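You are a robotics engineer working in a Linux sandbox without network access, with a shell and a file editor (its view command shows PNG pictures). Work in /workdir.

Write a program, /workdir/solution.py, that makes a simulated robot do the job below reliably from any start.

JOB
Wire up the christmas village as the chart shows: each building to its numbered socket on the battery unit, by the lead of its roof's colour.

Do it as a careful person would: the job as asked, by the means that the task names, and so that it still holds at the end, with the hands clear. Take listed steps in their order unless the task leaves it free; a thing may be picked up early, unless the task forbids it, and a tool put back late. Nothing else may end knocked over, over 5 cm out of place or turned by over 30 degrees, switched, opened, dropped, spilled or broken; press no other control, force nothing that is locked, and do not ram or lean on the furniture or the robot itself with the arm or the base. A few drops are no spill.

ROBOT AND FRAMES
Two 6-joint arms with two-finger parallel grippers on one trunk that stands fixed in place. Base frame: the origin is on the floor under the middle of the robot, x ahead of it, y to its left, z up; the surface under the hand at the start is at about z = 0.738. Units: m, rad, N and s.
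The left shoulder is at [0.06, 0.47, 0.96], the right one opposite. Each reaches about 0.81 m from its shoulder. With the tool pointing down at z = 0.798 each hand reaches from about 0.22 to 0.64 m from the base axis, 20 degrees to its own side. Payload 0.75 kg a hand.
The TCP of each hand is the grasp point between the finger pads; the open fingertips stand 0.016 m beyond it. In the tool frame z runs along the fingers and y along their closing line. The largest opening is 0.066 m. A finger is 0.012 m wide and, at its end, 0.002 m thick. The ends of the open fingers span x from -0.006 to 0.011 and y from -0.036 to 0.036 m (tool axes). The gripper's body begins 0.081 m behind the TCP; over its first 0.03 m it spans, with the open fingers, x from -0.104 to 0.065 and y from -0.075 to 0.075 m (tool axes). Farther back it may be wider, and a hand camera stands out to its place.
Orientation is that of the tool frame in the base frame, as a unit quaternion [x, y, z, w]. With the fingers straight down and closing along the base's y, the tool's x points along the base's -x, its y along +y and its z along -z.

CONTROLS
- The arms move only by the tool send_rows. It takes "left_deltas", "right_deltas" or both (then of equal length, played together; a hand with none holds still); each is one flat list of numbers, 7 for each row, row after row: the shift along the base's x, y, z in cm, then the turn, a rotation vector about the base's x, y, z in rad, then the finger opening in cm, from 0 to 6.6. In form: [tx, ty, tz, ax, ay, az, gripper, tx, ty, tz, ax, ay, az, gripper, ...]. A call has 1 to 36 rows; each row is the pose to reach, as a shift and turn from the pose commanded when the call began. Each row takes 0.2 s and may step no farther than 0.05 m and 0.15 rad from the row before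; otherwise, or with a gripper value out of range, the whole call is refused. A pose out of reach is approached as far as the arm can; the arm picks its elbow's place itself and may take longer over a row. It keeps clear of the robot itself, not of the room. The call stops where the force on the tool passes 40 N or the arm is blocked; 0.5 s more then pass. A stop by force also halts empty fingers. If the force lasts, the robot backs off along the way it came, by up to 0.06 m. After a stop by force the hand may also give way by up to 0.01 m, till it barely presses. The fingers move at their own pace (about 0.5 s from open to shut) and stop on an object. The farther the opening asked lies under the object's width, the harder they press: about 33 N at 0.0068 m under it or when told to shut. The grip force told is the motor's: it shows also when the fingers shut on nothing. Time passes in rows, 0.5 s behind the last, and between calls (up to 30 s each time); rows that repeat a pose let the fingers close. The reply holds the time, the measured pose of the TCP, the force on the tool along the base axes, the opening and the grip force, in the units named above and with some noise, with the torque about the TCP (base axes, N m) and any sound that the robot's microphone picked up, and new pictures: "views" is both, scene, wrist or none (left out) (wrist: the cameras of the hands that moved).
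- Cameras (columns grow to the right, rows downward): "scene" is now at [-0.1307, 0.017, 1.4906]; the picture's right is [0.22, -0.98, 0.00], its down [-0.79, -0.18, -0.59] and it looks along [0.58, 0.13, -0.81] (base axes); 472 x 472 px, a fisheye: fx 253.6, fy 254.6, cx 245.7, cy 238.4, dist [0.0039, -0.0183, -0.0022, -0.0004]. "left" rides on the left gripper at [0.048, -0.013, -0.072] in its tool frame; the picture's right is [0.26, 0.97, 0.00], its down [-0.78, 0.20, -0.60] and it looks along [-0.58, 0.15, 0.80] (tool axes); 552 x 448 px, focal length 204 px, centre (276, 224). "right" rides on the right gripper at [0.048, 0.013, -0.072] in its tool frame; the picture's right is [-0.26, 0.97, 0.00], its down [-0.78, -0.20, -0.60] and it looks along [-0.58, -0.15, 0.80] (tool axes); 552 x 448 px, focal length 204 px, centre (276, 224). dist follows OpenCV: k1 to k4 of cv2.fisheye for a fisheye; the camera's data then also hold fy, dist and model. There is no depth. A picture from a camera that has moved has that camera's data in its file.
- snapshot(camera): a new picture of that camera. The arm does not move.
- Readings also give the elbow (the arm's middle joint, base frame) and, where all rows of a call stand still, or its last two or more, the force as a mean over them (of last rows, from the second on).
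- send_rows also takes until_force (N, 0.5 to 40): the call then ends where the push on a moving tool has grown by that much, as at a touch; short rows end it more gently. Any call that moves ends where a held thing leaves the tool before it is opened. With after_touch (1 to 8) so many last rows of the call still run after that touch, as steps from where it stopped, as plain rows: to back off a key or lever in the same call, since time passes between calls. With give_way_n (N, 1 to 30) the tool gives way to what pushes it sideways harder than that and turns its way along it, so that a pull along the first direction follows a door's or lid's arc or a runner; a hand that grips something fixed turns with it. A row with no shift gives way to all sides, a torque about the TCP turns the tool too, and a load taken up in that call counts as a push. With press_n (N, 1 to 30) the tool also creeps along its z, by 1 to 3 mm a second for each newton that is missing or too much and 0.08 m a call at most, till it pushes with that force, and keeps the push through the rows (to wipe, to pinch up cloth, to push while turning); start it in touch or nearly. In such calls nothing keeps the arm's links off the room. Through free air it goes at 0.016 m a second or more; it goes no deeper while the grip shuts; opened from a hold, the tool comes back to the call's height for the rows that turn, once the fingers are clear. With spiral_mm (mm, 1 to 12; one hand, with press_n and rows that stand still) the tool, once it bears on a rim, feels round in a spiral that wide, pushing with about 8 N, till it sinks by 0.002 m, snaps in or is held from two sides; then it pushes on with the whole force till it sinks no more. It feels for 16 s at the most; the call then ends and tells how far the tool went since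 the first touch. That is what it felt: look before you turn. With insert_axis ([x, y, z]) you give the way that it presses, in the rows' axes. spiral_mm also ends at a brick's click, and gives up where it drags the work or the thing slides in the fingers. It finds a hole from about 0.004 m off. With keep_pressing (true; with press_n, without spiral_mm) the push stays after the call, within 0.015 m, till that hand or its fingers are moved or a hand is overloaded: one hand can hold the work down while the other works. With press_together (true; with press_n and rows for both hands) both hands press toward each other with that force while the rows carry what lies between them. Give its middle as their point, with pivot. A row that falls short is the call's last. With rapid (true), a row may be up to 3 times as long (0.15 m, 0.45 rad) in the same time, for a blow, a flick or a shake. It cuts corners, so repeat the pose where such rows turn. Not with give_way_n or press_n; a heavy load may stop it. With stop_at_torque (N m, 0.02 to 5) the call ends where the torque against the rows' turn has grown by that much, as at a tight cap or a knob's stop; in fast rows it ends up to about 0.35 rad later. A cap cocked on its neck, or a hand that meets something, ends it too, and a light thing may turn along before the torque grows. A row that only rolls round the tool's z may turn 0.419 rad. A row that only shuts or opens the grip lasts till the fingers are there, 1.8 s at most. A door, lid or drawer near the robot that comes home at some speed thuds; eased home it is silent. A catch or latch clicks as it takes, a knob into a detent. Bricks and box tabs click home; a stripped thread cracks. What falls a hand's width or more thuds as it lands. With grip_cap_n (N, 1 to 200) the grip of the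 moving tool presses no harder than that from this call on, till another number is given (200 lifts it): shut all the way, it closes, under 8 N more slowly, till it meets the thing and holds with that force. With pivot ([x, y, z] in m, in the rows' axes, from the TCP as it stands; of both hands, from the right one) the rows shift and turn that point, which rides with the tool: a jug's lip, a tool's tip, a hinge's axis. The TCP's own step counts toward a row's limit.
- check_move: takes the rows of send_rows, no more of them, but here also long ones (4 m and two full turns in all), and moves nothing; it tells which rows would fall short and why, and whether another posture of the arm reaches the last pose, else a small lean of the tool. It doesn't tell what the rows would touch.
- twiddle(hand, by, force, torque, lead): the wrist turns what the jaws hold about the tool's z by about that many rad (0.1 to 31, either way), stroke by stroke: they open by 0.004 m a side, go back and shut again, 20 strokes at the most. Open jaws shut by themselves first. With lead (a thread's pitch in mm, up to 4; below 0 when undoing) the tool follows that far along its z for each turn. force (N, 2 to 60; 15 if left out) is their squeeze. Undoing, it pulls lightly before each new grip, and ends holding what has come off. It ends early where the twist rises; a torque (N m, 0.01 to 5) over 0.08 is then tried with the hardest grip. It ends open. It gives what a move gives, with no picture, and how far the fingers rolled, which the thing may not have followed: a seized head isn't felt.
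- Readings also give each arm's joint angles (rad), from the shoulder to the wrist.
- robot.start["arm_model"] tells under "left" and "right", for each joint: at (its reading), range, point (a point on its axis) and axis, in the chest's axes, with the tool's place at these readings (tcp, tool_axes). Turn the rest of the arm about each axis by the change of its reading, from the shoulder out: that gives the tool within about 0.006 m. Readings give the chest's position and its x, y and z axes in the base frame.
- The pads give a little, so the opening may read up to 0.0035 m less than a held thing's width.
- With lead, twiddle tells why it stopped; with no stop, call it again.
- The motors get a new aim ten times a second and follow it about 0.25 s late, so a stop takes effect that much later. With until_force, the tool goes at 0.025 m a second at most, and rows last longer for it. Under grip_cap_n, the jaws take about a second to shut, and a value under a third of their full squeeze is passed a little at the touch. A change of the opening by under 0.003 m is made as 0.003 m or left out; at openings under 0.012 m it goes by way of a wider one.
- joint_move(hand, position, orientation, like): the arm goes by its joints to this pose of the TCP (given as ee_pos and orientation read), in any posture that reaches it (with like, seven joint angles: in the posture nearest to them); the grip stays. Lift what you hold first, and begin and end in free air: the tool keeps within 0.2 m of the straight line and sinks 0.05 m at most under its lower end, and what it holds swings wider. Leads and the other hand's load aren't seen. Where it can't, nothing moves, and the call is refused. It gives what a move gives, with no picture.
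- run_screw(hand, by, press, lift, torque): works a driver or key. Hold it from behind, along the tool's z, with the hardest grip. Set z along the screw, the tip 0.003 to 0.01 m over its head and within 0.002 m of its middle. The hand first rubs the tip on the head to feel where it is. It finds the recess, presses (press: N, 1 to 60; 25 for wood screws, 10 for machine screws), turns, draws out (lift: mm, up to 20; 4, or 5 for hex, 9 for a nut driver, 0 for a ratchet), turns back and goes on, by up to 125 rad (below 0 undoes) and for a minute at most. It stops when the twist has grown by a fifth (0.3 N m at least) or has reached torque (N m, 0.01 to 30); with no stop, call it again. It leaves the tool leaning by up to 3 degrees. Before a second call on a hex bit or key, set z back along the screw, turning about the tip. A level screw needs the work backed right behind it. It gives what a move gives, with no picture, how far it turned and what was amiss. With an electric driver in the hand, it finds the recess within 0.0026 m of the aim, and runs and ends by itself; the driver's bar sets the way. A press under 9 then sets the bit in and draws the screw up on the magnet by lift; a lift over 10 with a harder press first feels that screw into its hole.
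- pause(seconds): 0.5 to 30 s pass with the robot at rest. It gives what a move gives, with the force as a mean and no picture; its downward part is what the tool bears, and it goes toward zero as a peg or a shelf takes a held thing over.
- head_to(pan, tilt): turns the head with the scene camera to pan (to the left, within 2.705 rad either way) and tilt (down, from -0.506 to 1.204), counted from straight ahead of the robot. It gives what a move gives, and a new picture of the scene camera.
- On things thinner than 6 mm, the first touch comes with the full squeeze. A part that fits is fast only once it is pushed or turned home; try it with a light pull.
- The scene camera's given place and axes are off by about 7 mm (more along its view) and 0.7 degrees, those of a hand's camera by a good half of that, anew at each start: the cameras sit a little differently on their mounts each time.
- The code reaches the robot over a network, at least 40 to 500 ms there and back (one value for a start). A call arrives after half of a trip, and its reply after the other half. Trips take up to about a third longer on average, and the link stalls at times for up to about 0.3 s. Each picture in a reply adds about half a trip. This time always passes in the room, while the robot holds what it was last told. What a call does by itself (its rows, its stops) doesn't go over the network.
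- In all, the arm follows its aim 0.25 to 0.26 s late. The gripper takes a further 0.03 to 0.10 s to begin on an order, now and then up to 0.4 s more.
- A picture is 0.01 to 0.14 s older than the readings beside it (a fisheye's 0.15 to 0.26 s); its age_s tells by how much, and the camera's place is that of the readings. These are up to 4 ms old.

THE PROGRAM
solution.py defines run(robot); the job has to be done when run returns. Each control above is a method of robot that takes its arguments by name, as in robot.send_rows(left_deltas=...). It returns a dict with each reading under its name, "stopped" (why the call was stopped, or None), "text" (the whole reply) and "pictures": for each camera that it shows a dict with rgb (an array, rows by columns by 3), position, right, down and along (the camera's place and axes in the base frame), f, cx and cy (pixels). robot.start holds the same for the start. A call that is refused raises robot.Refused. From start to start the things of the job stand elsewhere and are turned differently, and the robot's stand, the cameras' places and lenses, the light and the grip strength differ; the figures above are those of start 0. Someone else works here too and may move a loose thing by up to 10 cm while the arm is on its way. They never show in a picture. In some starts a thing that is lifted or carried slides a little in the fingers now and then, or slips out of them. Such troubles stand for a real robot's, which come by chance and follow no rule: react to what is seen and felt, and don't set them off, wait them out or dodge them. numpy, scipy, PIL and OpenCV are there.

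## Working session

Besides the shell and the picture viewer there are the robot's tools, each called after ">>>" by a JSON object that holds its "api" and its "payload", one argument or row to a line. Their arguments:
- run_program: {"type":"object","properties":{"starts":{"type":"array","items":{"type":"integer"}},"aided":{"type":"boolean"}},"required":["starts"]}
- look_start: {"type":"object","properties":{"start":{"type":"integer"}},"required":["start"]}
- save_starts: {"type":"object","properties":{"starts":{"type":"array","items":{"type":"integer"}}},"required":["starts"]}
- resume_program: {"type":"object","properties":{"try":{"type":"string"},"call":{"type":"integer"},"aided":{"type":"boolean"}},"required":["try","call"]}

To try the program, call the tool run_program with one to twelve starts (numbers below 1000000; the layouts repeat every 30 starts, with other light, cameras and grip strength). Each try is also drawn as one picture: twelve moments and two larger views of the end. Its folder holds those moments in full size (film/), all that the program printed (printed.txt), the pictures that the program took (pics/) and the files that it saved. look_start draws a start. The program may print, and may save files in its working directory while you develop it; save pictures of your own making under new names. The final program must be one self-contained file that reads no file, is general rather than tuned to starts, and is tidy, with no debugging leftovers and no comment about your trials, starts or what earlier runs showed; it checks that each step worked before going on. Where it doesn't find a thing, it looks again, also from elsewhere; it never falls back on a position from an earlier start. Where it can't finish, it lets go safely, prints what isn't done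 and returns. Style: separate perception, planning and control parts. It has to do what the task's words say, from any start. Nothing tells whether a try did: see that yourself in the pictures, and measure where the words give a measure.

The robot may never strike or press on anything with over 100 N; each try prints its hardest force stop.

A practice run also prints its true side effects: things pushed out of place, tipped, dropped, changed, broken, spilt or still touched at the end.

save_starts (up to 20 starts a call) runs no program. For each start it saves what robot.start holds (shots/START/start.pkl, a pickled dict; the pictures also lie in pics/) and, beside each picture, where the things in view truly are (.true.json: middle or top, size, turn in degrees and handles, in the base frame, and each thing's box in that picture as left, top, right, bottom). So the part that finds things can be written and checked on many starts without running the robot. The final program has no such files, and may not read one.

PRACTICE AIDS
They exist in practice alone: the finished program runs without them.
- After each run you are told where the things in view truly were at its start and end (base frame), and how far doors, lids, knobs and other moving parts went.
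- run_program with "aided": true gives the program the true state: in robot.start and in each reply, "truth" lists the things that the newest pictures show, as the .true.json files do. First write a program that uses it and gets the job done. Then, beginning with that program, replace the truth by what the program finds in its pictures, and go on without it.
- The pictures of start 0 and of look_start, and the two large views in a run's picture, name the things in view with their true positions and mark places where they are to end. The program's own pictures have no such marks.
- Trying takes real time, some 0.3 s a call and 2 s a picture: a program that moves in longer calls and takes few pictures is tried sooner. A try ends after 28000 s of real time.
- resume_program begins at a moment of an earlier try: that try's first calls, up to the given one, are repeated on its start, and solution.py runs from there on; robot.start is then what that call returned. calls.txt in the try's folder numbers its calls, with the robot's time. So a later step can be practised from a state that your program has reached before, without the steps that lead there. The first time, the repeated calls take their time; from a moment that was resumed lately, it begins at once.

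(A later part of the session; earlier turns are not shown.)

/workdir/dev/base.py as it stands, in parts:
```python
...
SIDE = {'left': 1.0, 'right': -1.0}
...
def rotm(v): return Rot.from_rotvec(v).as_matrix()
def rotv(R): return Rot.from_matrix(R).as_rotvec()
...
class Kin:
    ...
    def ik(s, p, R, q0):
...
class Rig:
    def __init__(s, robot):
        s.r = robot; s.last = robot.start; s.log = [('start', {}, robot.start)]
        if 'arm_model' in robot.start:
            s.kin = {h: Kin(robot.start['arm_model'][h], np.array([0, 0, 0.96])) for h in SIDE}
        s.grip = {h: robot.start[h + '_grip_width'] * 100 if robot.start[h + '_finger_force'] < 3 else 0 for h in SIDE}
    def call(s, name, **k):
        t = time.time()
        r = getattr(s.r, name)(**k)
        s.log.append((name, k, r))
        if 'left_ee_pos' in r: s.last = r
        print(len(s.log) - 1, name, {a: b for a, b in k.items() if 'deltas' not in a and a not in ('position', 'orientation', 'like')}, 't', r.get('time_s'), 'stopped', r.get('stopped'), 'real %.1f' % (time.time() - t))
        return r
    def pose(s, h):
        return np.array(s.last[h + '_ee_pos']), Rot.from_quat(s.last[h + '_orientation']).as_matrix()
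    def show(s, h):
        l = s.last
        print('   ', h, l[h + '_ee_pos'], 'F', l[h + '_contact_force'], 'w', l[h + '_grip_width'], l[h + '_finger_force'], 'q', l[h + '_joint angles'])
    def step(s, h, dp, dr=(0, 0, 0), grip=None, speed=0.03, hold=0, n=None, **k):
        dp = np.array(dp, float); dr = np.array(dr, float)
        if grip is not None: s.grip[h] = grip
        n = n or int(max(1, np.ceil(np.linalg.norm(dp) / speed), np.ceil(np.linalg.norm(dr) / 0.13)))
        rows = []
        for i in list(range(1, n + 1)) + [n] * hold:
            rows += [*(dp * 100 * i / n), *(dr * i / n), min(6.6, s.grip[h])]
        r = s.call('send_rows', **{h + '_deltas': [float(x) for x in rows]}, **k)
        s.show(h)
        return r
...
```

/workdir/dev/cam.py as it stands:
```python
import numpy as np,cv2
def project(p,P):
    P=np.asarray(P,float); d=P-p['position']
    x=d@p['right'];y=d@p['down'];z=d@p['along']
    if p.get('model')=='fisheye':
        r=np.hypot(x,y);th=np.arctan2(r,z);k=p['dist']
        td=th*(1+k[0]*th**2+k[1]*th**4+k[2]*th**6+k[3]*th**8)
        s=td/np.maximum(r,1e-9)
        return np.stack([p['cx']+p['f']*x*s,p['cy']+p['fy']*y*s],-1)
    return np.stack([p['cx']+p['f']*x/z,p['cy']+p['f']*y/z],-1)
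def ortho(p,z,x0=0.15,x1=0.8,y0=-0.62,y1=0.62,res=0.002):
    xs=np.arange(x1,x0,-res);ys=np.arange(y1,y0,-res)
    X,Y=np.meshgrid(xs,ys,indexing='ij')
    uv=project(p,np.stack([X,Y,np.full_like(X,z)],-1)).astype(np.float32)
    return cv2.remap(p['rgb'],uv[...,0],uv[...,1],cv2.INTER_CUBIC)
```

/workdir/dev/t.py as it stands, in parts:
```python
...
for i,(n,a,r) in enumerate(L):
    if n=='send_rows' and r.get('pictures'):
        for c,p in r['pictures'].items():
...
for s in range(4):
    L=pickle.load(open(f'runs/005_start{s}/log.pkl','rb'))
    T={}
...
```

View /workdir/dev/v/a.png

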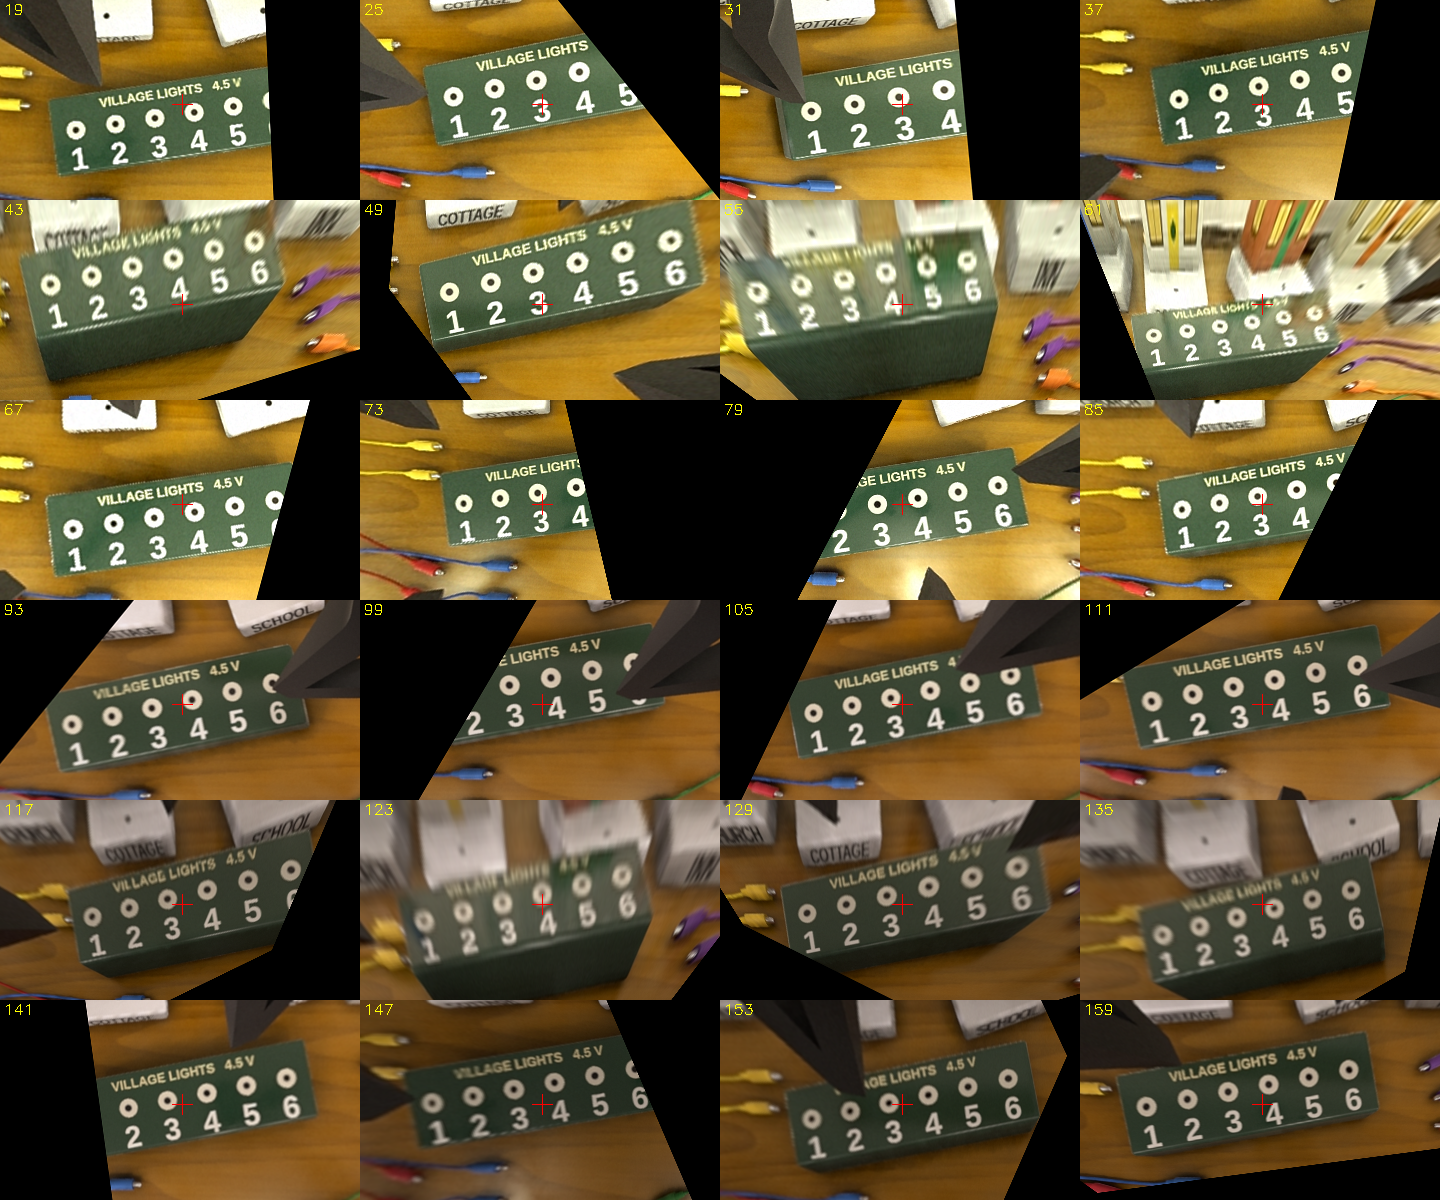

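```bash
cd /workdir && cat > dev/calib.py <<'E'
import sys; sys.path.insert(0,'dev')
from base import *
from cam import *
from scipy.optimize import least_squares
from scipy.ndimage import map_coordinates
TR={0:(0.416,0.058,0.774,8),1:(0.382,-0.113,0.777,10),2:(0.462,0.058,0.766,-10),3:(0.435,-0.005,0.782,-9)}
K=np.array([[203.6,0,275.5],[0,203.6,223.5],[0,0,1]])
res=0.0005
def grid(mx,my,res=res):
    xs=np.arange(mx,-mx-1e-9,-res);ys=np.arange(my,-my-1e-9,-res)
    X,Y=np.meshgrid(xs,ys,indexing='ij');return np.stack([X,Y,X*0],-1)
def proj(R,c,P):
    d=(P-c)@R; z=np.maximum(d[...,2:],1e-3); return d[...,:2]/z*203.6+K[:2,2]
def rect(im,R,c,G):
    uv=proj(R,c,G).astype(np.float32)
    return cv2.remap(im,uv[...,0],uv[...,1],cv2.INTER_CUBIC),(uv[...,0]>1)&(uv[...,0]<550)&(uv[...,1]>1)&(uv[...,1]<446)
def pnp(P,uv,R,c):
    f=lambda x:(proj(R@rotm(x[:3]),c+x[3:],P)-uv).ravel()
    s=least_squares(f,np.zeros(6),loss='soft_l1',f_scale=0.3);return R@rotm(s.x[:3]),c+s.x[3:],s.fun.reshape(-1,2)
def views(s):
    L=pickle.load(open(f'runs/005_start{s}/log.pkl','rb'))
    B=np.array(TR[s][:3]);RB=rotm([0,0,np.radians(TR[s][3])]);out=[]
    for i,(n,a,r) in enumerate(L):
        if n=='send_rows' and r.get('pictures'):
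            for h,p in r['pictures'].items():
                R=Rot.from_matrix(np.column_stack([p['right'],p['down'],p['along']])).as_matrix()
                out.append(dict(s=s,i=i,h=h,im=p['rgb'],R0=RB.T@R,c0=RB.T@(p['position']-B),r={k:v for k,v in r.items() if k not in('pictures','truth')},B=B,RB=RB,model=L[0][2]['arm_model'][h],qprev=L[i-2][2].get(h+'_joint angles')))
    for h in SIDE:
        mx=np.percentile([cv2.cvtColor(v['im'],cv2.COLOR_RGB2GRAY) for v in out if v['h']==h],70,axis=0)
        for v in out:
            if v['h']==h: v['free']=cv2.erode((mx>mx[:100].mean()*0.62).astype(np.uint8),np.ones((5,5)))
    return out
if __name__=='__main__':
    V=views(0); v=[v for v in V if v['i']==159][0]
    px=np.array([[1117,1076],[1368,1032],[1377,1110],[1132,1154]])-[1080,1000]
    W=np.c_[0.52-px[:,1]*.001,0.24-px[:,0]*.001,[0.774]*4]
    uv=proj(v['R0'],v['c0'],(W-v['B'])@v['RB'])
    R,c,e=pnp(np.array([[.04,.125,0],[.04,-.125,0],[-.04,-.125,0],[-.04,.125,0]]),uv,v['R0'],v['c0']);print(e)
    G=grid(0.038,0.122);GB=grid(0.038+.08,0.122+.06,0.001)
    gray=lambda v:v['im'].astype(np.float32).min(-1)
    T=rect(gray(v),R,c,G)[0]
    for s in (1,2,3): V+=views(s)
    cen=[(x,y) for y in np.linspace(.1,-.1,6) for x in (0.004,-0.023)]+[(0.027,y) for y in np.linspace(.06,-.06,5)]
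    def refine(v,R,c,rad):
        g=gray(v);P=[];U=[]
        for x,y in cen:
            hx=0.009 if x>0.02 else 0.013
            i=int(round((0.038-x)/res));j=int(round((0.122-y)/res));a=int(hx/res);b=28
            t=T[i-a:i+a+1,j-b:j+b+1]
            gg=grid(hx+rad*res,(b+rad)*res)+[x,y,0]
            o,m=rect(g,R,c,gg); fr=rect(v['free'],R,c,gg)[0]
            if not (m&(fr>0))[rad:-rad,rad:-rad].all(): continue
            n=cv2.matchTemplate(o,t,cv2.TM_CCOEFF_NORMED);_,mx,_,(jj,ii)=cv2.minMaxLoc(n)
            if mx<0.6 or not(0<ii<n.shape[0]-1 and 0<jj<n.shape[1]-1): continue
            sub=lambda a,b,c:0.5*(a-c)/(a-2*b+c)
            di=ii-rad+sub(*n[ii-1:ii+2,jj]);dj=jj-rad+sub(*n[ii,jj-1:jj+2])
            P.append([x,y,0]);U.append(proj(R,c,np.array([x-di*res,y-dj*res,0])))
        if len(P)<7: return None
        R,c,e=pnp(np.array(P),np.array(U),R,c)
        return R,c,e,np.array(P),np.array(U)
    for it in range(2):
        acc=0;wt=0
        for v in V:
            if it==0:
                o,m=rect(gray(v),v['R0'],v['c0'],GB);best=(0,)
                o=np.minimum(o,np.percentile(o,97))
                for sx in (0.75,0.88,1,1.13,1.3):
                  for sy in (0.85,0.9,0.95,1,1.05,1.1,1.16):
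                    for an in (-9,-6,-3,0,3,6,9):
                        A=rotm([0,0,np.radians(an)])[:2,:2]@np.diag([sy,sx])/4;sz=np.array([int(122*sy),int(38*sx)])
                        M=np.c_[A,(sz-1)/2-A@[244,76]]
                        t=cv2.warpAffine(cv2.GaussianBlur(T,(0,0),2),M,tuple(sz),borderValue=float(np.median(T)))
                        n=cv2.matchTemplate(cv2.GaussianBlur(o,(0,0),1)[::2,::2],t,cv2.TM_CCOEFF_NORMED);_,mx,_,l=cv2.minMaxLoc(n)
                        if mx>best[0]: best=(mx,M,l)
                _,M,l=best
                ij=np.array([[40,20],[448,20],[40,130],[448,130],[244,76]]);q=(ij@M[:,:2].T+M[:,2]+l)*2
                P=G[ij[:,1],ij[:,0]];W=np.c_[0.118-q[:,1]*.001,0.182-q[:,0]*.001,q[:,0]*0]
                v['R'],v['c'],_=pnp(P,proj(v['R0'],v['c0'],W),v['R0'],v['c0'])
            r=None
            for rad in (16,8,4):
                r=refine(v,v['R'],v['c'],rad)
                if r is None: break
                v['R'],v['c'],e,v['P'],v['U']=r
            v['ok']=r is not None and np.sqrt((e**2).mean())<0.4
            if it: print(v['s'],v['i'],v['h'],v['ok'],r and (len(e),round(np.sqrt((e**2).mean()),2)),np.round(np.degrees(rotv(v['R']@v['R0'].T)),1),np.round(1000*(v['c']-v['c0']))) if v['i']%20==1 else 0
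            if v['ok'] and v['c'][2]/np.linalg.norm(v['c'])>0.8:
                o,m=rect(gray(v),v['R'],v['c'],G);m=m&(rect(v['free'],v['R'],v['c'],G)[0]>0)
                lo,hi=np.percentile(o[m],[40,97]);w=m/np.linalg.norm(v['c'])**4
                acc=acc+w*(o-lo)/(hi-lo);wt=wt+w
        T=(acc/wt*200+30).astype(np.float32)
    print(sum(v['ok'] for v in V),len(V))
    cv2.imwrite('dev/T.png',T);cv2.imwrite('dev/v/a.png',cv2.resize(T,None,fx=2,fy=2))
    pickle.dump([{k:x for k,x in v.items() if k not in('im','free')} for v in V if v['ok']],open('dev/calib.pkl','wb'))
E
time python3 dev/calib.py
```

```text
[[-0.87775077  0.56834609]
 [ 4.97647876  0.15675506]
 [-0.0789739  -0.11669084]
 [ 0.0671144  -0.23541946]]
0 21 left True (14, np.float64(0.11)) [ 4.1 -1.  -1. ] [-13.   6.   6.]
0 41 left True (13, np.float64(0.2)) [ 3.4 -1.7 -0.7] [-16.   4.   1.]
0 61 left True (17, np.float64(0.2)) [-0.7 -3.2 -1.5] [-16.  -5.   5.]
0 81 left True (12, np.float64(0.11)) [ 3.7 -1.6 -0.5] [-18.   3.   4.]
0 101 right True (13, np.float64(0.04)) [ 1.2 -0.6 -3.2] [-5. -4.  4.]
0 121 right True (17, np.float64(0.1)) [ 1.9 -0.2 -2.8] [-3. -3.  4.]
0 141 right True (15, np.float64(0.05)) [ 1.8 -2.5 -2.3] [-15.  -1.   6.]
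1 21 left True (15, np.float64(0.11)) [ 0.3 -2.   3.3] [ 1. -1.  1.]
1 41 left True (16, np.float64(0.15)) [-2.3 -1.1  2.4] [  0. -10.  -1.]
1 61 left True (17, np.float64(0.1)) [-2.6  0.9  1.2] [-5. -9.  6.]
1 81 left True (17, np.float64(0.14)) [0.4 0.7 3. ] [-2. -2.  3.]
1 101 right True (17, np.float64(0.09)) [ 1.   0.5 -2.8] [ 2. -6. 17.]
1 121 right False (7, np.float64(0.51)) [ 2.3 -1.  -1.4] [-10.  45.   4.]
1 141 right True (11, np.float64(0.04)) [ 0.9 -0.3 -2.6] [-8. -7.  8.]
2 21 left True (17, np.float64(0.12)) [ 1.3  0.6 -1.2] [-12.  -6.   1.]
2 41 left True (17, np.float64(0.15)) [ 2.2  0.6 -0.7] [-9.  4.  2.]
2 61 left True (17, np.float64(0.05)) [ 2.  -0.2  0.2] [-13.   1.   3.]
2 81 left True (17, np.float64(0.05)) [ 2.2 -0.2  0. ] [-12.   1.   2.]
2 101 right True (16, np.float64(0.06)) [-0.5  0.4  1.9] [-7. -5.  7.]
2 121 right True (17, np.float64(0.07)) [0.1 0.5 2.1] [ -9. -12.   3.]
2 141 right True (12, np.float64(0.07)) [1.8 0.5 3.1] [-2. -8.  7.]
3 21 left True (17, np.float64(0.11)) [-1.7  2.2  4.8] [-2. 14.  5.]
3 41 left True (16, np.float64(0.1)) [-1.6  0.7  5.5] [-5.  1. -0.]
3 61 left True (17, np.float64(0.06)) [-0.6  1.5  4.7] [-8. -5.  4.]
3 81 left True (17, np.float64(0.15)) [-0.1  2.   4.5] [-14.   4.   7.]
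3 101 right True (14, np.float64(0.14)) [-1.2  1.7 -1.5] [ 15. -15.  -3.]
3 121 right True (15, np.float64(0.05)) [-0.8  3.5  0.6] [  7. -14.   2.]
3 141 right True (17, np.float64(0.06)) [0.7 3.6 2.4] [  6. -12.   5.]
271 288[ WARN:0@115.993] global loadsave.cpp:1063 imwrite_ Unsupported depth image for selected encoder is fallbacked to CV_8U.

real	1m56.208s
user	1m55.727s
sys	0m0.324s
```

View /workdir/dev/v/a.png

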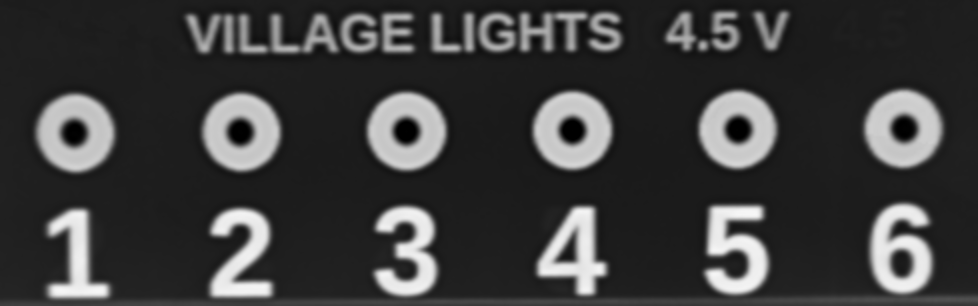

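```bash
cd /workdir && cat > dev/fit.py <<'E'
import sys; sys.path.insert(0,'dev')
from base import *
from scipy.optimize import least_squares
np.set_printoptions(linewidth=200,suppress=True,precision=2)
V=pickle.load(open('dev/calib.pkl','rb'))
def Rx(a): return Rot.from_rotvec(np.outer(a,[1,0,0])).as_matrix()
def Ry(a): return Rot.from_rotvec(np.outer(a,[0,1,0])).as_matrix()
def Rz(a): return Rot.from_rotvec(np.outer(a,[0,0,1])).as_matrix()
TOOL=np.array([[0,0,1.],[0,1,0],[-1,0,0]])
def fk(q,sd):
    m=-sd
    p0=np.c_[0.06+0*sd,0.47*sd,0.96+0*sd]
    R0=Rz(m*q[:,0]);R1=R0@Ry(q[:,1]);p2=p0+R1@[0.05955,0,0.3]
    R2=R1@Ry(q[:,2]-np.pi/2);R3=R2@Rx(m*q[:,3]);p4=p2+R2@[0.3,0,0];R4=R3@Ry(q[:,4]);R5=R4@Rx(m*q[:,5])
    p=p4+R5@[0.1997,0,0]
    ax=[R0[:,:,2]*m[:,None],R1[:,:,1],R2[:,:,1],R3[:,:,0]*m[:,None],R4[:,:,1],R5[:,:,0]*m[:,None]];pt=[p0,p0,p2,p4,p4,p4]
    ms=[(1,0.793,p0+R1@[.0207,0,.226]),(2,0.322,p2+R2@[.1057,0,0]),(3,0.415,p2+R2@[.2513,0,0]),(4,.115,p4+R4@[.0467,0,.0106]),(5,.42,p4+R5@[.094,0,.034]),(5,.17,p4+R5@[.145,0,0])]
    tau=np.stack([sum(mm*np.einsum('ij,ij->i',np.cross(c-pt[j],[0,0,-9.81]),ax[j]) for k,mm,c in ms if k>=j) for j in range(6)],1)
    return p,R5@TOOL,tau
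sd=np.array([SIDE[v['h']] for v in V]);Q=np.array([v['r'][v['h']+'_joint angles'] for v in V])[:,[0,1,3,4,5,6]]
p,R,tau=fk(Q,sd)
P0=np.array([v['r'][v['h']+'_ee_pos'] for v in V]);RR=Rot.from_quat([v['r'][v['h']+'_orientation'] for v in V]).as_matrix()
print('fk check',(p-P0).mean(0)*1e3,(p-P0).std(0)*1e3,np.degrees(Rot.from_matrix(R.transpose(0,2,1)@RR).as_rotvec()).std(0))
C0=np.array([v['RB']@v['c0']+v['B'] for v in V]);RC0=np.array([v['RB']@v['R0'] for v in V])
mc=np.einsum('nji,nj->ni',RR,C0-P0);mR=RR.transpose(0,2,1)@RC0
np.set_printoptions(precision=4)
for s in (1,-1): print(mc[sd==s].mean(0),mc[sd==s].std(0),mR[sd==s].mean(0).T)
np.set_printoptions(precision=2)
print('tau',tau.mean(0),tau.std(0))
arm=np.array([v['s']*2+(v['h']=='right') for v in V]);st=arm//2
vi=np.concatenate([[k]*len(v['P']) for k,v in enumerate(V)]);PP=np.vstack([v['P'] for v in V]);UU=np.vstack([v['U'] for v in V])
B=np.array([v['B'] for v in V]);RB=np.array([v['RB'] for v in V])
blocks=dict(off=((8,6),.05),mr=((8,3),.007),mt=((8,3),.004),sag=((8,6),.05),back=((8,6),.02),bt=((4,3),.0004),by=((4,),.005),A=((2,3),.05),f=((8,),.02),c=((8,2),2.),k=((8,),.02))
def unpack(x):
    o={};i=0
    for k,(sh,sg) in blocks.items(): n=int(np.prod(sh));o[k]=x[i:i+n].reshape(sh)*sg;i+=n
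    return o
def cams(o):
    dq=o['off'][arm]+o['sag'][arm]*tau+o['back'][arm]*np.tanh(tau/0.01)
    p1,R1,_=fk(Q+dq,sd);D=R1@R.transpose(0,2,1)
    c=p1+np.einsum('nij,nj->ni',D,C0-p)+np.einsum('nij,nj->ni',R1,o['mt'][arm]);Rc=D@RC0@Rot.from_rotvec(o['mr'][arm]).as_matrix()
    return c,Rc
def world(o):
    Pl=PP.copy();Pl[:,:2]+=PP[:,:2]@o['A'][:,:2].T+o['A'][:,2]*0.05
    return np.einsum('nij,nj->ni',(RB@Rz(o['by'][st]))[vi],Pl)+(B+o['bt'][st])[vi]
def pr(o,W,c,Rc,a):
    d=np.einsum('nji,nj->ni',Rc,W-c);n=d[:,:2]/d[:,2:]
    return n*203.6*(1+o['f'][a]+o['k'][a]*(n**2).sum(1))[:,None]+[275.5,223.5]+o['c'][a]
def f(x):
    o=unpack(x);c,Rc=cams(o)
    return np.r_[(pr(o,world(o),c[vi],Rc[vi],arm[vi])-UU).ravel(),x*0.7]
n=sum(int(np.prod(s)) for s,_ in blocks.values())
x=np.zeros(n)
for it in range(9):
    r=f(x);J=np.stack([(f(x+1e-4*e)-r)/1e-4 for e in np.eye(n)],1)
    w=np.ones(len(r));w[:-n]=1/np.sqrt(1+(r[:-n]/max(1,20/2**it))**2)
    x-=np.linalg.lstsq(J*w[:,None],r*w,rcond=None)[0]
o=unpack(x);r=f(x)[:-n];print('px',np.percentile(abs(r),[50,68,90,98]))
for k,v in o.items(): print(k);print(np.degrees(v) if k in('off','mr','sag','back','by') else v*1e3 if k in('mt','bt') else v*100 if k in 'Afk' else v)
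c,Rc=cams(o);W=world(o);E=[]
for k,v in enumerate(V):
    m=vi==k;N=m.sum()
    s=least_squares(lambda y:(pr(o,W[m],c[k]+y[3:],np.tile(rotm(y[:3])@Rc[k],(N,1,1)),arm[vi][m])-UU[m]).ravel(),np.zeros(6))
    E.append(np.r_[np.degrees(s.x[:3]),1e3*(s.x[3:]+np.cross(s.x[:3],p[k]-C0[k]))])
print('resid',np.percentile(np.abs(E),[50,68,90],axis=0))
E
time python3 dev/fit.py
```

```text
fk check [-0.01 -0.02  0.04] [0.29 0.27 0.37] [0.06 0.07 0.08]
[ 0.0492 -0.0131 -0.0721] [0.0002 0.0002 0.0002] [[ 0.2557  0.9668  0.0001]
 [-0.7758  0.2053 -0.5967]
 [-0.5768  0.1525  0.8025]]
[ 0.0472  0.0123 -0.0725] [0.0002 0.0002 0.0002] [[-0.2563  0.9666  0.    ]
 [-0.7757 -0.2057 -0.5966]
 [-0.5767 -0.153   0.8025]]
tau [0.   7.03 3.22 0.07 0.01 0.  ] [0.   1.53 0.39 0.22 0.23 0.01]
px [0.15 0.22 0.46 1.85]
off
[[ 1.   -0.    0.05 -2.33 -2.8   0.5 ]
 [-0.18  0.03 -0.02  0.7  -1.87  1.87]
 [ 0.17  0.46 -0.63 -0.76  0.79  2.88]
 [-0.43  0.    0.19  0.85 -0.18  1.92]
 [ 0.26  0.02  0.24 -1.1  -1.38 -0.15]
 [-0.8  -0.41  0.63  2.4  -1.66 -3.34]
 [-0.63 -0.32  0.52  2.11 -0.76  2.28]
 [-2.32 -0.34  0.6   4.56  1.66 -3.28]]
mr
[[ 0.11 -0.31 -0.1 ]
 [ 0.09 -0.25  0.13]
 [-0.52 -0.32 -0.47]
 [ 0.02  0.3   0.34]
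 [ 0.22  0.07  0.12]
 [-0.03 -0.15 -0.16]
 [ 0.18  0.41  0.17]
 [-0.04  0.25  0.1 ]]
mt
[[-0.66 -3.21  0.71]
 [-1.2  -3.39  2.04]
 [-4.91 -0.57  6.09]
 [ 6.37  0.27 -4.04]
 [ 0.99  2.91  1.83]
 [ 4.33 -0.77 -1.58]
 [ 0.95 -3.84  0.95]
 [-0.46 -1.52  4.8 ]]
sag
[[-0.    0.04  0.01  0.14  0.26 -1.39]
 [ 0.    0.02 -0.01 -0.23 -0.11  1.12]
 [-0.   -0.   -0.01 -0.05 -0.03 -0.71]
 [ 0.   -0.01 -0.02 -0.23 -0.23  1.  ]
 [ 0.   -0.    0.    0.01 -0.01 -0.4 ]
 [ 0.    0.02 -0.04  0.08  0.11 -0.96]
 [-0.    0.03 -0.01 -0.04 -0.07  0.17]
 [-0.    0.   -0.07 -0.1  -0.11 -0.9 ]]
back
[[-0.   -0.    0.01 -0.   -0.07  0.09]
 [-0.    0.   -0.   -0.01 -0.01 -0.06]
 [ 0.    0.07 -0.1   0.02 -0.    0.03]
 [-0.   -0.    0.03 -0.    0.02  0.02]
 [ 0.    0.    0.04 -0.   -0.    0.  ]
 [-0.   -0.07  0.1   0.    0.    0.06]
 [-0.   -0.05  0.08  0.    0.   -0.02]
 [ 0.   -0.05  0.1   0.05 -0.01  0.04]]
bt
[[ 3.77  0.24 -0.82]
 [-1.73  0.09 -0.03]
 [ 0.78  1.53 -0.73]
 [-2.8  -1.27 -0.47]]
by
[ 0.3   0.28  0.1  -0.69]
A
[[-4.06  0.66  2.29]
 [-0.93 -3.31  0.82]]
f
[-0.55  0.22 -0.01 -0.35  0.04  0.19 -0.07 -0.34]
c
[[-0.29 -0.36]
 [ 0.13  0.14]
 [ 0.03 -0.07]
 [-0.05  0.48]
 [-0.22  0.35]
 [-0.09  0.86]
 [-0.23  0.06]
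 [-0.35  0.01]]
k
[-0.16  0.02  0.03 -0.1  -0.01 -0.09 -0.02  0.1 ]
resid [[0.07 0.23 0.05 0.42 0.23 0.33]
 [0.12 0.33 0.07 0.75 0.37 0.53]
 [0.24 0.93 0.14 2.53 0.78 0.87]]
real	0m5.208s
user	0m6.511s
sys	0m0.135s
```

```bash
cd /workdir && python3 -c "import matplotlib; print(matplotlib.__version__)"; cat > dev/t.py <<'E'
import sys; sys.path.insert(0,'dev')
from base import *
np.set_printoptions(linewidth=200,suppress=True,precision=1)
for s in range(4):
    L=pickle.load(open(f'runs/005_start{s}/log.pkl','rb'))
    for h in SIDE:
        k=Kin(L[0][2]['arm_model'][h],np.array([0,0,.96]));E=[];D=[];T=[];C=[];last=L[0][2]
        for i,(n,a,r) in enumerate(L):
            if n=='joint_move' and a['hand']==h and i+1<len(L) and L[i+1][0]=='send_rows':
                q=np.array(r[h+'_joint angles']);qc=k.ik(np.array(a['position']),Rot.from_quat(a['orientation']).as_matrix(),q)
                J=k.fk(q,True)[2]
                E.append((qc-q)[k.idx]);D.append((qc-last[h+'_joint angles'])[k.idx]);T.append(-J.T@np.r_[r[h+'_contact_force'],r[h+'_torque']]);C.append((qc-L[i+1][2][h+'_joint angles'])[k.idx])
            if 'left_ee_pos' in r: last=r
        E=np.array(E)*1e3;D=np.array(D);T=np.array(T);C=np.array(C)*1e3
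        print(s,h)
        for j in range(6):
            p=D[:,j]>0.05;m=D[:,j]<-0.05;kp=np.polyfit(E[:,j]/1e3,T[:,j],1)
            print('  ',j,'+ %.1f(%.1f) - %.1f(%.1f) later + %.1f - %.1f  kp %.0f t0 %.2f res %.2f'%(E[p,j].mean(),E[p,j].std(),E[m,j].mean(),E[m,j].std(),C[p,j].mean(),C[m,j].mean(),*kp,(T[:,j]-np.polyval(kp,E[:,j]/1e3)).std()))
    if s==1: break
E
python3 dev/t.py
```

```text
0 left
   0 + 2.1(4.3) - -3.8(2.1) later + 1.9 - -3.4  kp 21 t0 0.01 res 0.31
   1 + -7.5(1.7) - -23.6(7.7) later + -7.5 - -23.2  kp 19 t0 -0.01 res 0.40
   2 + -2.3(6.3) - -19.4(3.2) later + -2.7 - -19.1  kp 72 t0 0.48 res 0.38
   3 + 2.2(6.6) - -4.4(6.4) later + 0.5 - -3.4  kp 1 t0 0.01 res 0.11
   4 + 3.5(3.2) - -3.1(2.9) later + 2.2 - -1.9  kp -42 t0 -0.10 res 0.52
   5 + 6.1(5.4) - -2.1(7.7) later + 5.8 - -1.7  kp 1 t0 -0.01 res 0.03
0 right
   0 + 3.1(3.9) - -4.0(0.6) later + 3.1 - -4.0  kp 53 t0 0.05 res 0.32
   1 + -12.1(4.8) - -27.9(7.7) later + -12.6 - -28.0  kp 9 t0 -0.13 res 0.41
   2 + -5.3(7.4) - -15.1(8.9) later + -5.5 - -13.7  kp 35 t0 0.16 res 0.64
   3 + 2.4(9.0) - -2.5(5.4) later + 2.5 - -2.7  kp -0 t0 -0.02 res 0.10
   4 + 2.0(5.4) - -3.0(4.8) later + 1.0 - -1.2  kp 25 t0 0.08 res 0.61
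   5 + 2.8(9.4) - -0.3(7.3) later + 2.2 - 0.4  kp 2 t0 0.00 res 0.04
1 left
   0 + 1.8(3.8) - -4.0(1.4) later + 1.6 - -3.9  kp -7 t0 0.07 res 0.36
   1 + -9.2(3.2) - -30.8(7.9) later + -9.4 - -30.7  kp 3 t0 -0.33 res 0.51
   2 + -7.2(9.2) - -18.9(5.5) later + -7.3 - -18.4  kp 64 t0 0.54 res 0.60
   3 + 0.7(3.8) - -4.6(3.5) later + -0.3 - -3.2  kp 4 t0 0.00 res 0.12
   4 + 3.7(5.1) - -4.1(4.3) later + 2.6 - -2.2  kp -18 t0 -0.13 res 0.66
   5 + 5.7(6.3) - -4.1(5.8) later + 5.4 - -3.7  kp 4 t0 -0.01 res 0.03
1 right
   0 + 4.9(3.5) - -4.9(1.6) later + 4.8 - -4.9  kp 28 t0 0.06 res 0.24
   1 + -8.7(7.1) - -22.0(5.4) later + -9.5 - -21.8  kp 28 t0 0.24 res 0.23
   2 + -3.3(5.2) - -16.4(3.7) later + -3.7 - -15.4  kp 53 t0 0.26 res 0.41
   3 + -0.3(5.7) - -2.8(4.7) later + -1.5 - -0.1  kp -1 t0 -0.01 res 0.11
   4 + 4.5(3.7) - -2.6(4.3) later + 2.6 - -1.3  kp -8 t0 -0.01 res 0.43
   5 + 10.3(7.7) - -7.3(3.7) later + 8.7 - -7.0  kp 3 t0 -0.00 res 0.03Traceback (most recent call last):
  File "<string>", line 1, in <module>
    import matplotlib; print(matplotlib.__version__)
    ^^^^^^^^^^^^^^^^^
ModuleNotFoundError: No module named 'matplotlib'
```

```bash
cd /workdir && mkdir -p src && cat > src/10_geometry.py <<'E'
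# ----------------------------------------------------------------------------
# Geometry and kinematics
# ----------------------------------------------------------------------------

UP = np.array([0.0, 0.0, 1.0])
SIDE = {"left": 1.0, "right": -1.0}
JOINTS = [0, 1, 3, 4, 5, 6]                 # the moving ones of the seven readings
UPPER_ARM = np.array([0.05955, 0.0, 0.3])
FOREARM = 0.3
WRIST_TO_TCP = 0.1997
TOOL_IN_WRIST = np.array([[0.0, 0, 1], [0, 1, 0], [-1, 0, 0]])


def unit(v):
    v = np.asarray(v, float)
    return v / np.linalg.norm(v, axis=-1, keepdims=True)


def turn(rotvec):
    return cv2.Rodrigues(np.asarray(rotvec, float))[0]


def rotvec_of(matrix):
    return Rotation.from_matrix(matrix).as_rotvec()


def heading(yaw):
    return np.array([np.cos(yaw), np.sin(yaw), 0.0])


def yaw_of(v):
    return float(np.arctan2(v[1], v[0]))


def wrap(angle):
    return (angle + np.pi) % (2 * np.pi) - np.pi


def angle_between(a, b):
    return float(np.arccos(np.clip(unit(a) @ unit(b), -1, 1)))


class Pose:
    """A rigid frame: origin p, axes in the columns of R."""

    def __init__(self, p, R=None):
        self.p = np.array(p, float)
        self.R = np.eye(3) if R is None else np.array(R, float)

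    @staticmethod
    def level(p, yaw):
        return Pose(p, turn(UP * yaw))

    def __mul__(self, other):
        return Pose(self.p + self.R @ other.p, self.R @ other.R)

    def inverse(self):
        return Pose(-self.R.T @ self.p, self.R.T)

    def to_world(self, points):
        return np.asarray(points, float) @ self.R.T + self.p

    def to_local(self, points):
        return (np.asarray(points, float) - self.p) @ self.R

    def shifted(self, by):
        return Pose(self.p + by, self.R)

    def toward(self, other, share):
        """The pose that lies this share of the way to the other one."""
        return Pose(self.p + share * (other.p - self.p),
                    turn(share * rotvec_of(other.R @ self.R.T)) @ self.R)

    @property
    def yaw(self):
        return yaw_of(self.R[:, 0])


class Kinematics:
    """Waist, shoulder, elbow and a spherical wrist."""

    def __init__(self, hand, model, chest):
        self.sign = -SIDE[hand]
        self.shoulder = np.array(model["point"][1]) + np.round(chest, 3)
        self.limits = np.array(model["range"])[JOINTS]

    def chain(self, q):
        """The tool's pose, and each joint's axis and place."""
        s = self.sign
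        waist = turn([0, 0, s * q[0]])
        upper = waist @ turn([0, q[1], 0])
        fore = upper @ turn([0, q[2] - np.pi / 2, 0])
        rolled = fore @ turn([s * q[3], 0, 0])
        bent = rolled @ turn([0, q[4], 0])
        elbow = self.shoulder + upper @ UPPER_ARM
        wrist = elbow + fore[:, 0] * FOREARM
        tool = Pose(wrist + bent[:, 0] * WRIST_TO_TCP, bent @ turn([s * q[5], 0, 0]) @ TOOL_IN_WRIST)
        axes = [s * UP, waist[:, 1], waist[:, 1], s * fore[:, 0], rolled[:, 1], s * bent[:, 0]]
        places = [self.shoulder, self.shoulder, elbow, wrist, wrist, wrist]
        return tool, np.array(axes), np.array(places)

    def forward(self, q):
        return self.chain(q)[0]

    def jacobian(self, q, point):
        """How a point that rides with the tool moves with each joint (3 x 6)."""
        _, axes, places = self.chain(q)
        return np.cross(axes, point - places).T

    def postures(self, pose):
        """The two elbow-up postures that reach a pose (none if out of reach), limits aside."""
        s = self.sign
        v = pose.p - pose.R[:, 2] * WRIST_TO_TCP - self.shoulder
        reach, span, upper = np.hypot(v[0], v[1]), np.linalg.norm(v), np.linalg.norm(UPPER_ARM)
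        if not 0.1 < span < upper + FOREARM - 0.002:
            return []
        rise = np.arctan2(v[2], reach) + np.arccos((upper**2 + span**2 - FOREARM**2) / (2 * upper * span))
        shoulder = np.arctan2(UPPER_ARM[2], UPPER_ARM[0]) - rise
        dip = np.arctan2(upper * np.sin(rise) - v[2], reach - upper * np.cos(rise))
        m = (turn(UP * yaw_of(v)) @ turn([0, dip, 0])).T @ pose.R @ TOOL_IN_WRIST.T
        bend = np.arccos(np.clip(m[0, 0], -1, 1))
        return [np.array([s * yaw_of(v), shoulder, dip - shoulder + np.pi / 2,
                          s * np.arctan2(k * m[1, 0], -k * m[2, 0]), k * bend,
                          s * np.arctan2(k * m[0, 1], k * m[0, 2])]) for k in (1, -1)]

    def nearest(self, pose, like):
        """The posture for a pose that continues from the given one."""
        found = [like + wrap(q - like) for q in self.postures(pose)]
        return min(found, key=lambda q: np.abs(q - like).sum(), default=None)

    def margin(self, q):
        return float(np.minimum(q - self.limits[:, 0], self.limits[:, 1] - q).min())
E
cat > dev/lab.py <<'E'
import pickle, time, os, json
import numpy as np, cv2
from scipy.spatial.transform import Rotation
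exec(open('/workdir/src/10_geometry.py').read())
np.set_printoptions(linewidth=200,suppress=True,precision=2)
def frame(z, x):
    z = unit(z); x = unit(x - z * (x @ z)); return np.column_stack([x, np.cross(z, x), z])
def pick_R(yaw, b):
    d = heading(yaw)
    return frame(d * np.cos(b) - UP * np.sin(b), d * np.sin(b) + UP * np.cos(b))
def plug_R(yaw, b):
    d = heading(yaw)
    return frame(d * np.sin(b) - UP * np.cos(b), -d * np.cos(b) - UP * np.sin(b))
def rpose(r,h): return Pose(r[h+'_ee_pos'],Rotation.from_quat(r[h+'_orientation']).as_matrix())
def rq(r,h): return np.array(r[h+'_joint angles'])[JOINTS]
def cpose(p): return Pose(p['position'],Rotation.from_matrix(np.column_stack([p['right'],p['down'],p['along']])).as_matrix())
CAL=pickle.load(open('/workdir/dev/cal4.pkl','rb'))
class Lab:
    def __init__(s,robot,start):
        s.r=robot;s.st=start;s0=pickle.load(open(f'/workdir/shots/{start}/start.pkl','rb'))
        s.kin={h:Kinematics(h,s0['arm_model'][h],s0['chest position']) for h in SIDE}
        s.off={h:CAL['off'][start*2+(h=='right')] for h in SIDE}
        if robot:
            s.last=robot.start;s.log=[('start',{},robot.start)];s.out=open('lab.txt','w')
            s.cmd={h:rpose(s.last,h) for h in SIDE}
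            s.grip={h:s.last[h+'_grip_width']*100 if s.last[h+'_finger_force']<3 else 0 for h in SIDE}
    def P(s,*a): print(*a,file=s.out,flush=True)
    def fix(s,r,h): q=rq(r,h);return s.kin[h].forward(q+s.off[h])*s.kin[h].forward(q).inverse()
    def true(s,h,r=None): r=r or s.last;return s.fix(r,h)*rpose(r,h)
    def cam(s,r,h,pic):
        a=s.st*2+(h=='right');c=s.fix(r,h)*cpose(pic)
        return Pose(c.p+s.true(h,r).R@CAL['mt'][a],c.R@turn(CAL['mr'][a]))
    def call(s,name,h=None,**k):
        r=getattr(s.r,name)(**k);s.log.append((name,k,r))
        if 'left_ee_pos' in r: s.last=r
        if h:
            extra={a:b for a,b in r.items() if not a.startswith(('left','right','chest','head')) and a not in('text','pictures','truth','time_s','stopped')}
            q=rq(r,h);qc=s.kin[h].nearest(s.cmd[h],q)
            s.P(len(s.log)-1,name[:4],{a:b for a,b in k.items() if 'deltas' not in a and a not in('position','orientation','like','hand','views')} or '',r['time_s'],r['stopped'] or '',np.round(s.true(h).p*1e3,1),'F',r[h+'_contact_force'],'w',r[h+'_grip_width'],r[h+'_finger_force'],'cmd-q',np.round((qc-q)*1e3).astype(int),extra or '')
        return r
    def rows(s,h,poses,grip=None,**k):
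        if grip is not None: s.grip[h]=grip
        c=s.cmd[h];rows=[]
        for p in poses: rows+=[*(100*(p.p-c.p)),*rotvec_of(p.R@c.R.T),min(6.6,s.grip[h])]
        s.cmd[h]=poses[-1]
        return s.call('send_rows',h,**{h+'_deltas':[float(x) for x in rows]},**k)
    def tocmd(s,h,pose):
        q=s.kin[h].nearest(pose,rq(s.last,h)+s.off[h]);return s.kin[h].forward(q-s.off[h])
    def line(s,h,goal,speed=0.02,hold=0,n=None,**k):
        c=s.cmd[h];n=n or int(max(1,np.ceil(np.linalg.norm(goal.p-c.p)/speed),np.ceil(np.linalg.norm(rotvec_of(goal.R@c.R.T))/0.12)))
        return s.rows(h,[c.toward(goal,i/n) for i in range(1,n+1)]+[goal]*hold,**k)
    def step(s,h,d,**k): return s.line(h,s.cmd[h].shifted(np.array(d)),**k)
    def goto(s,h,pose,**k):
        g=s.tocmd(h,pose);m=rpose(s.last,h);c=s.cmd[h]
        r=s.line(h,Pose(c.p+g.p-m.p,g.R@m.R.T@c.R),**k);t=s.true(h)
        s.P('     err',np.round((t.p-pose.p)*1e3,1),np.degrees(rotvec_of(t.R@pose.R.T)));return r
    def jmove(s,h,pose,flip=None):
        kin=s.kin[h];q0=rq(s.last,h);Q=[q-s.off[h] for q in kin.postures(pose)]
        q=min([q for q in Q if kin.margin(q)>0.05],key=lambda q:abs(q-q0).sum()) if flip is None else Q[flip]
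        c=s.cmd[h]=kin.forward(q);s.P('     q',np.degrees(q).round())
        return s.call('joint_move',h,hand=h,position=c.p.tolist(),orientation=Rotation.from_matrix(c.R).as_quat().tolist(),like=np.insert(q,2,0).tolist())
    def snap(s,c): return s.call('snapshot',camera=c)
    def save(s): pickle.dump(s.log,open('log.pkl','wb'))
def proj(c,P):
    d=c.to_local(P);return d[...,:2]/np.maximum(d[...,2:],1e-3)*203.6+[275.5,223.5]
def ortho(im,c,z,x0,x1,y0,y1,res):
    X,Y=np.meshgrid(np.arange(x1,x0,-res),np.arange(y1,y0,-res),indexing='ij')
    uv=proj(c,np.stack([X,Y,X*0+z],-1)).astype(np.float32);return cv2.remap(im,uv[...,0],uv[...,1],cv2.INTER_CUBIC)
E
echo "pickle.dump(o,open('dev/cal4.pkl','wb'))" >> dev/fit.py; sed -i 's/sag=((8,6),.05),back=((8,6),.02)/sag=((8,6),1e-7),back=((8,6),1e-7)/; s/f=((8,),.02),c=((8,2),2.),k=((8,),.02)/f=((8,),1e-7),c=((8,2),1e-7),k=((8,),1e-7)/; s/bt=((4,3),.0004)/bt=((4,3),.0001)/' dev/fit.py; python3 dev/fit.py | grep -A4 -E '^(px|bt|A|resid)'
cat > dev/t.py <<'E'
import sys; sys.path.insert(0,'dev')
from lab import *
g=Lab(None,0)
q=np.array([.5,.3,1.5,.4,-.6,1.]);
for h in SIDE: print(g.kin[h].postures(g.kin[h].forward(q)))
L=pickle.load(open('runs/004_start0/log.pkl','rb'))
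o=[]
for i in (6,7):
    r=L[i][2];p=r['pictures']['left'];c=g.cam(r,'left',p)
    im=ortho(p['rgb'],c,0.744,0.27,0.35,0.10,0.28,0.0002)
    for x,y in [(0.328,.138),(.289,.14),(.287,.242),(.323,.231)]: cv2.drawMarker(im,(int((.28-y)/.0002),int((.35-x)/.0002)),(255,255,255))
    o.append(im[:400,:900])
r=L[17][2];p=r['pictures']['left'];c=g.cam(r,'left',p)
im=cv2.resize(p['rgb'],None,fx=3,fy=3,interpolation=cv2.INTER_CUBIC)
for (x,y,a) in [(.572,.131,3),(.576,-.031,17)]:
  B=Pose.level([x,y,.738],np.radians(a))
  for z in (0,.016):
    uv=(proj(c,B.to_world([[-.062,.05,z],[.062,.05,z],[.062,-.05,z],[-.062,-.05,z]]))+.5)*3
    cv2.polylines(im,[uv.astype(np.int32)],True,(255,0,0))
T=g.true('left',r)
for y in(-.006,.006):
    uv=(proj(c,T.to_world([[-.006,y,0],[-.006,y,.016],[.006,y,.016],[.006,y,0]]))+.5)*3
    cv2.polylines(im,[uv.astype(np.int32)],True,(0,255,255))
cv2.imwrite('dev/v/a.png',np.hstack([np.vstack(o),im[:800,300:1300]])[...,::-1])
E
python3 dev/t.py
```

```text
px [0.21 0.35 0.79 2.32]
off
[[ 1.22  0.09  0.33 -2.35 -2.81  0.93]
 [-0.01 -0.14  0.26  0.72 -1.85  1.72]
 [ 0.07  0.56 -0.85 -0.75  0.79  2.79]
--
bt
[[ 1.15  0.2  -0.42]
 [-0.75 -0.08  0.15]
 [ 0.24  0.64 -0.18]
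 [-0.66 -0.66  0.08]]
--
A
[[-4.01  0.54  2.79]
 [-0.85 -3.3   1.02]]
f
[-0.  0. -0. -0.  0.  0. -0. -0.]
--
resid [[0.1  0.22 0.05 0.51 0.41 0.32]
 [0.16 0.37 0.08 0.91 0.57 0.46]
 [0.28 0.88 0.21 2.54 1.26 0.86]]
[array([ 0.5 ,  0.3 ,  1.5 , -2.74,  0.6 , -2.14]), array([ 0.5,  0.3,  1.5,  0.4, -0.6,  1. ])]
[array([ 0.5 ,  0.3 ,  1.5 , -2.74,  0.6 , -2.14]), array([ 0.5,  0.3,  1.5,  0.4, -0.6,  1. ])]
```

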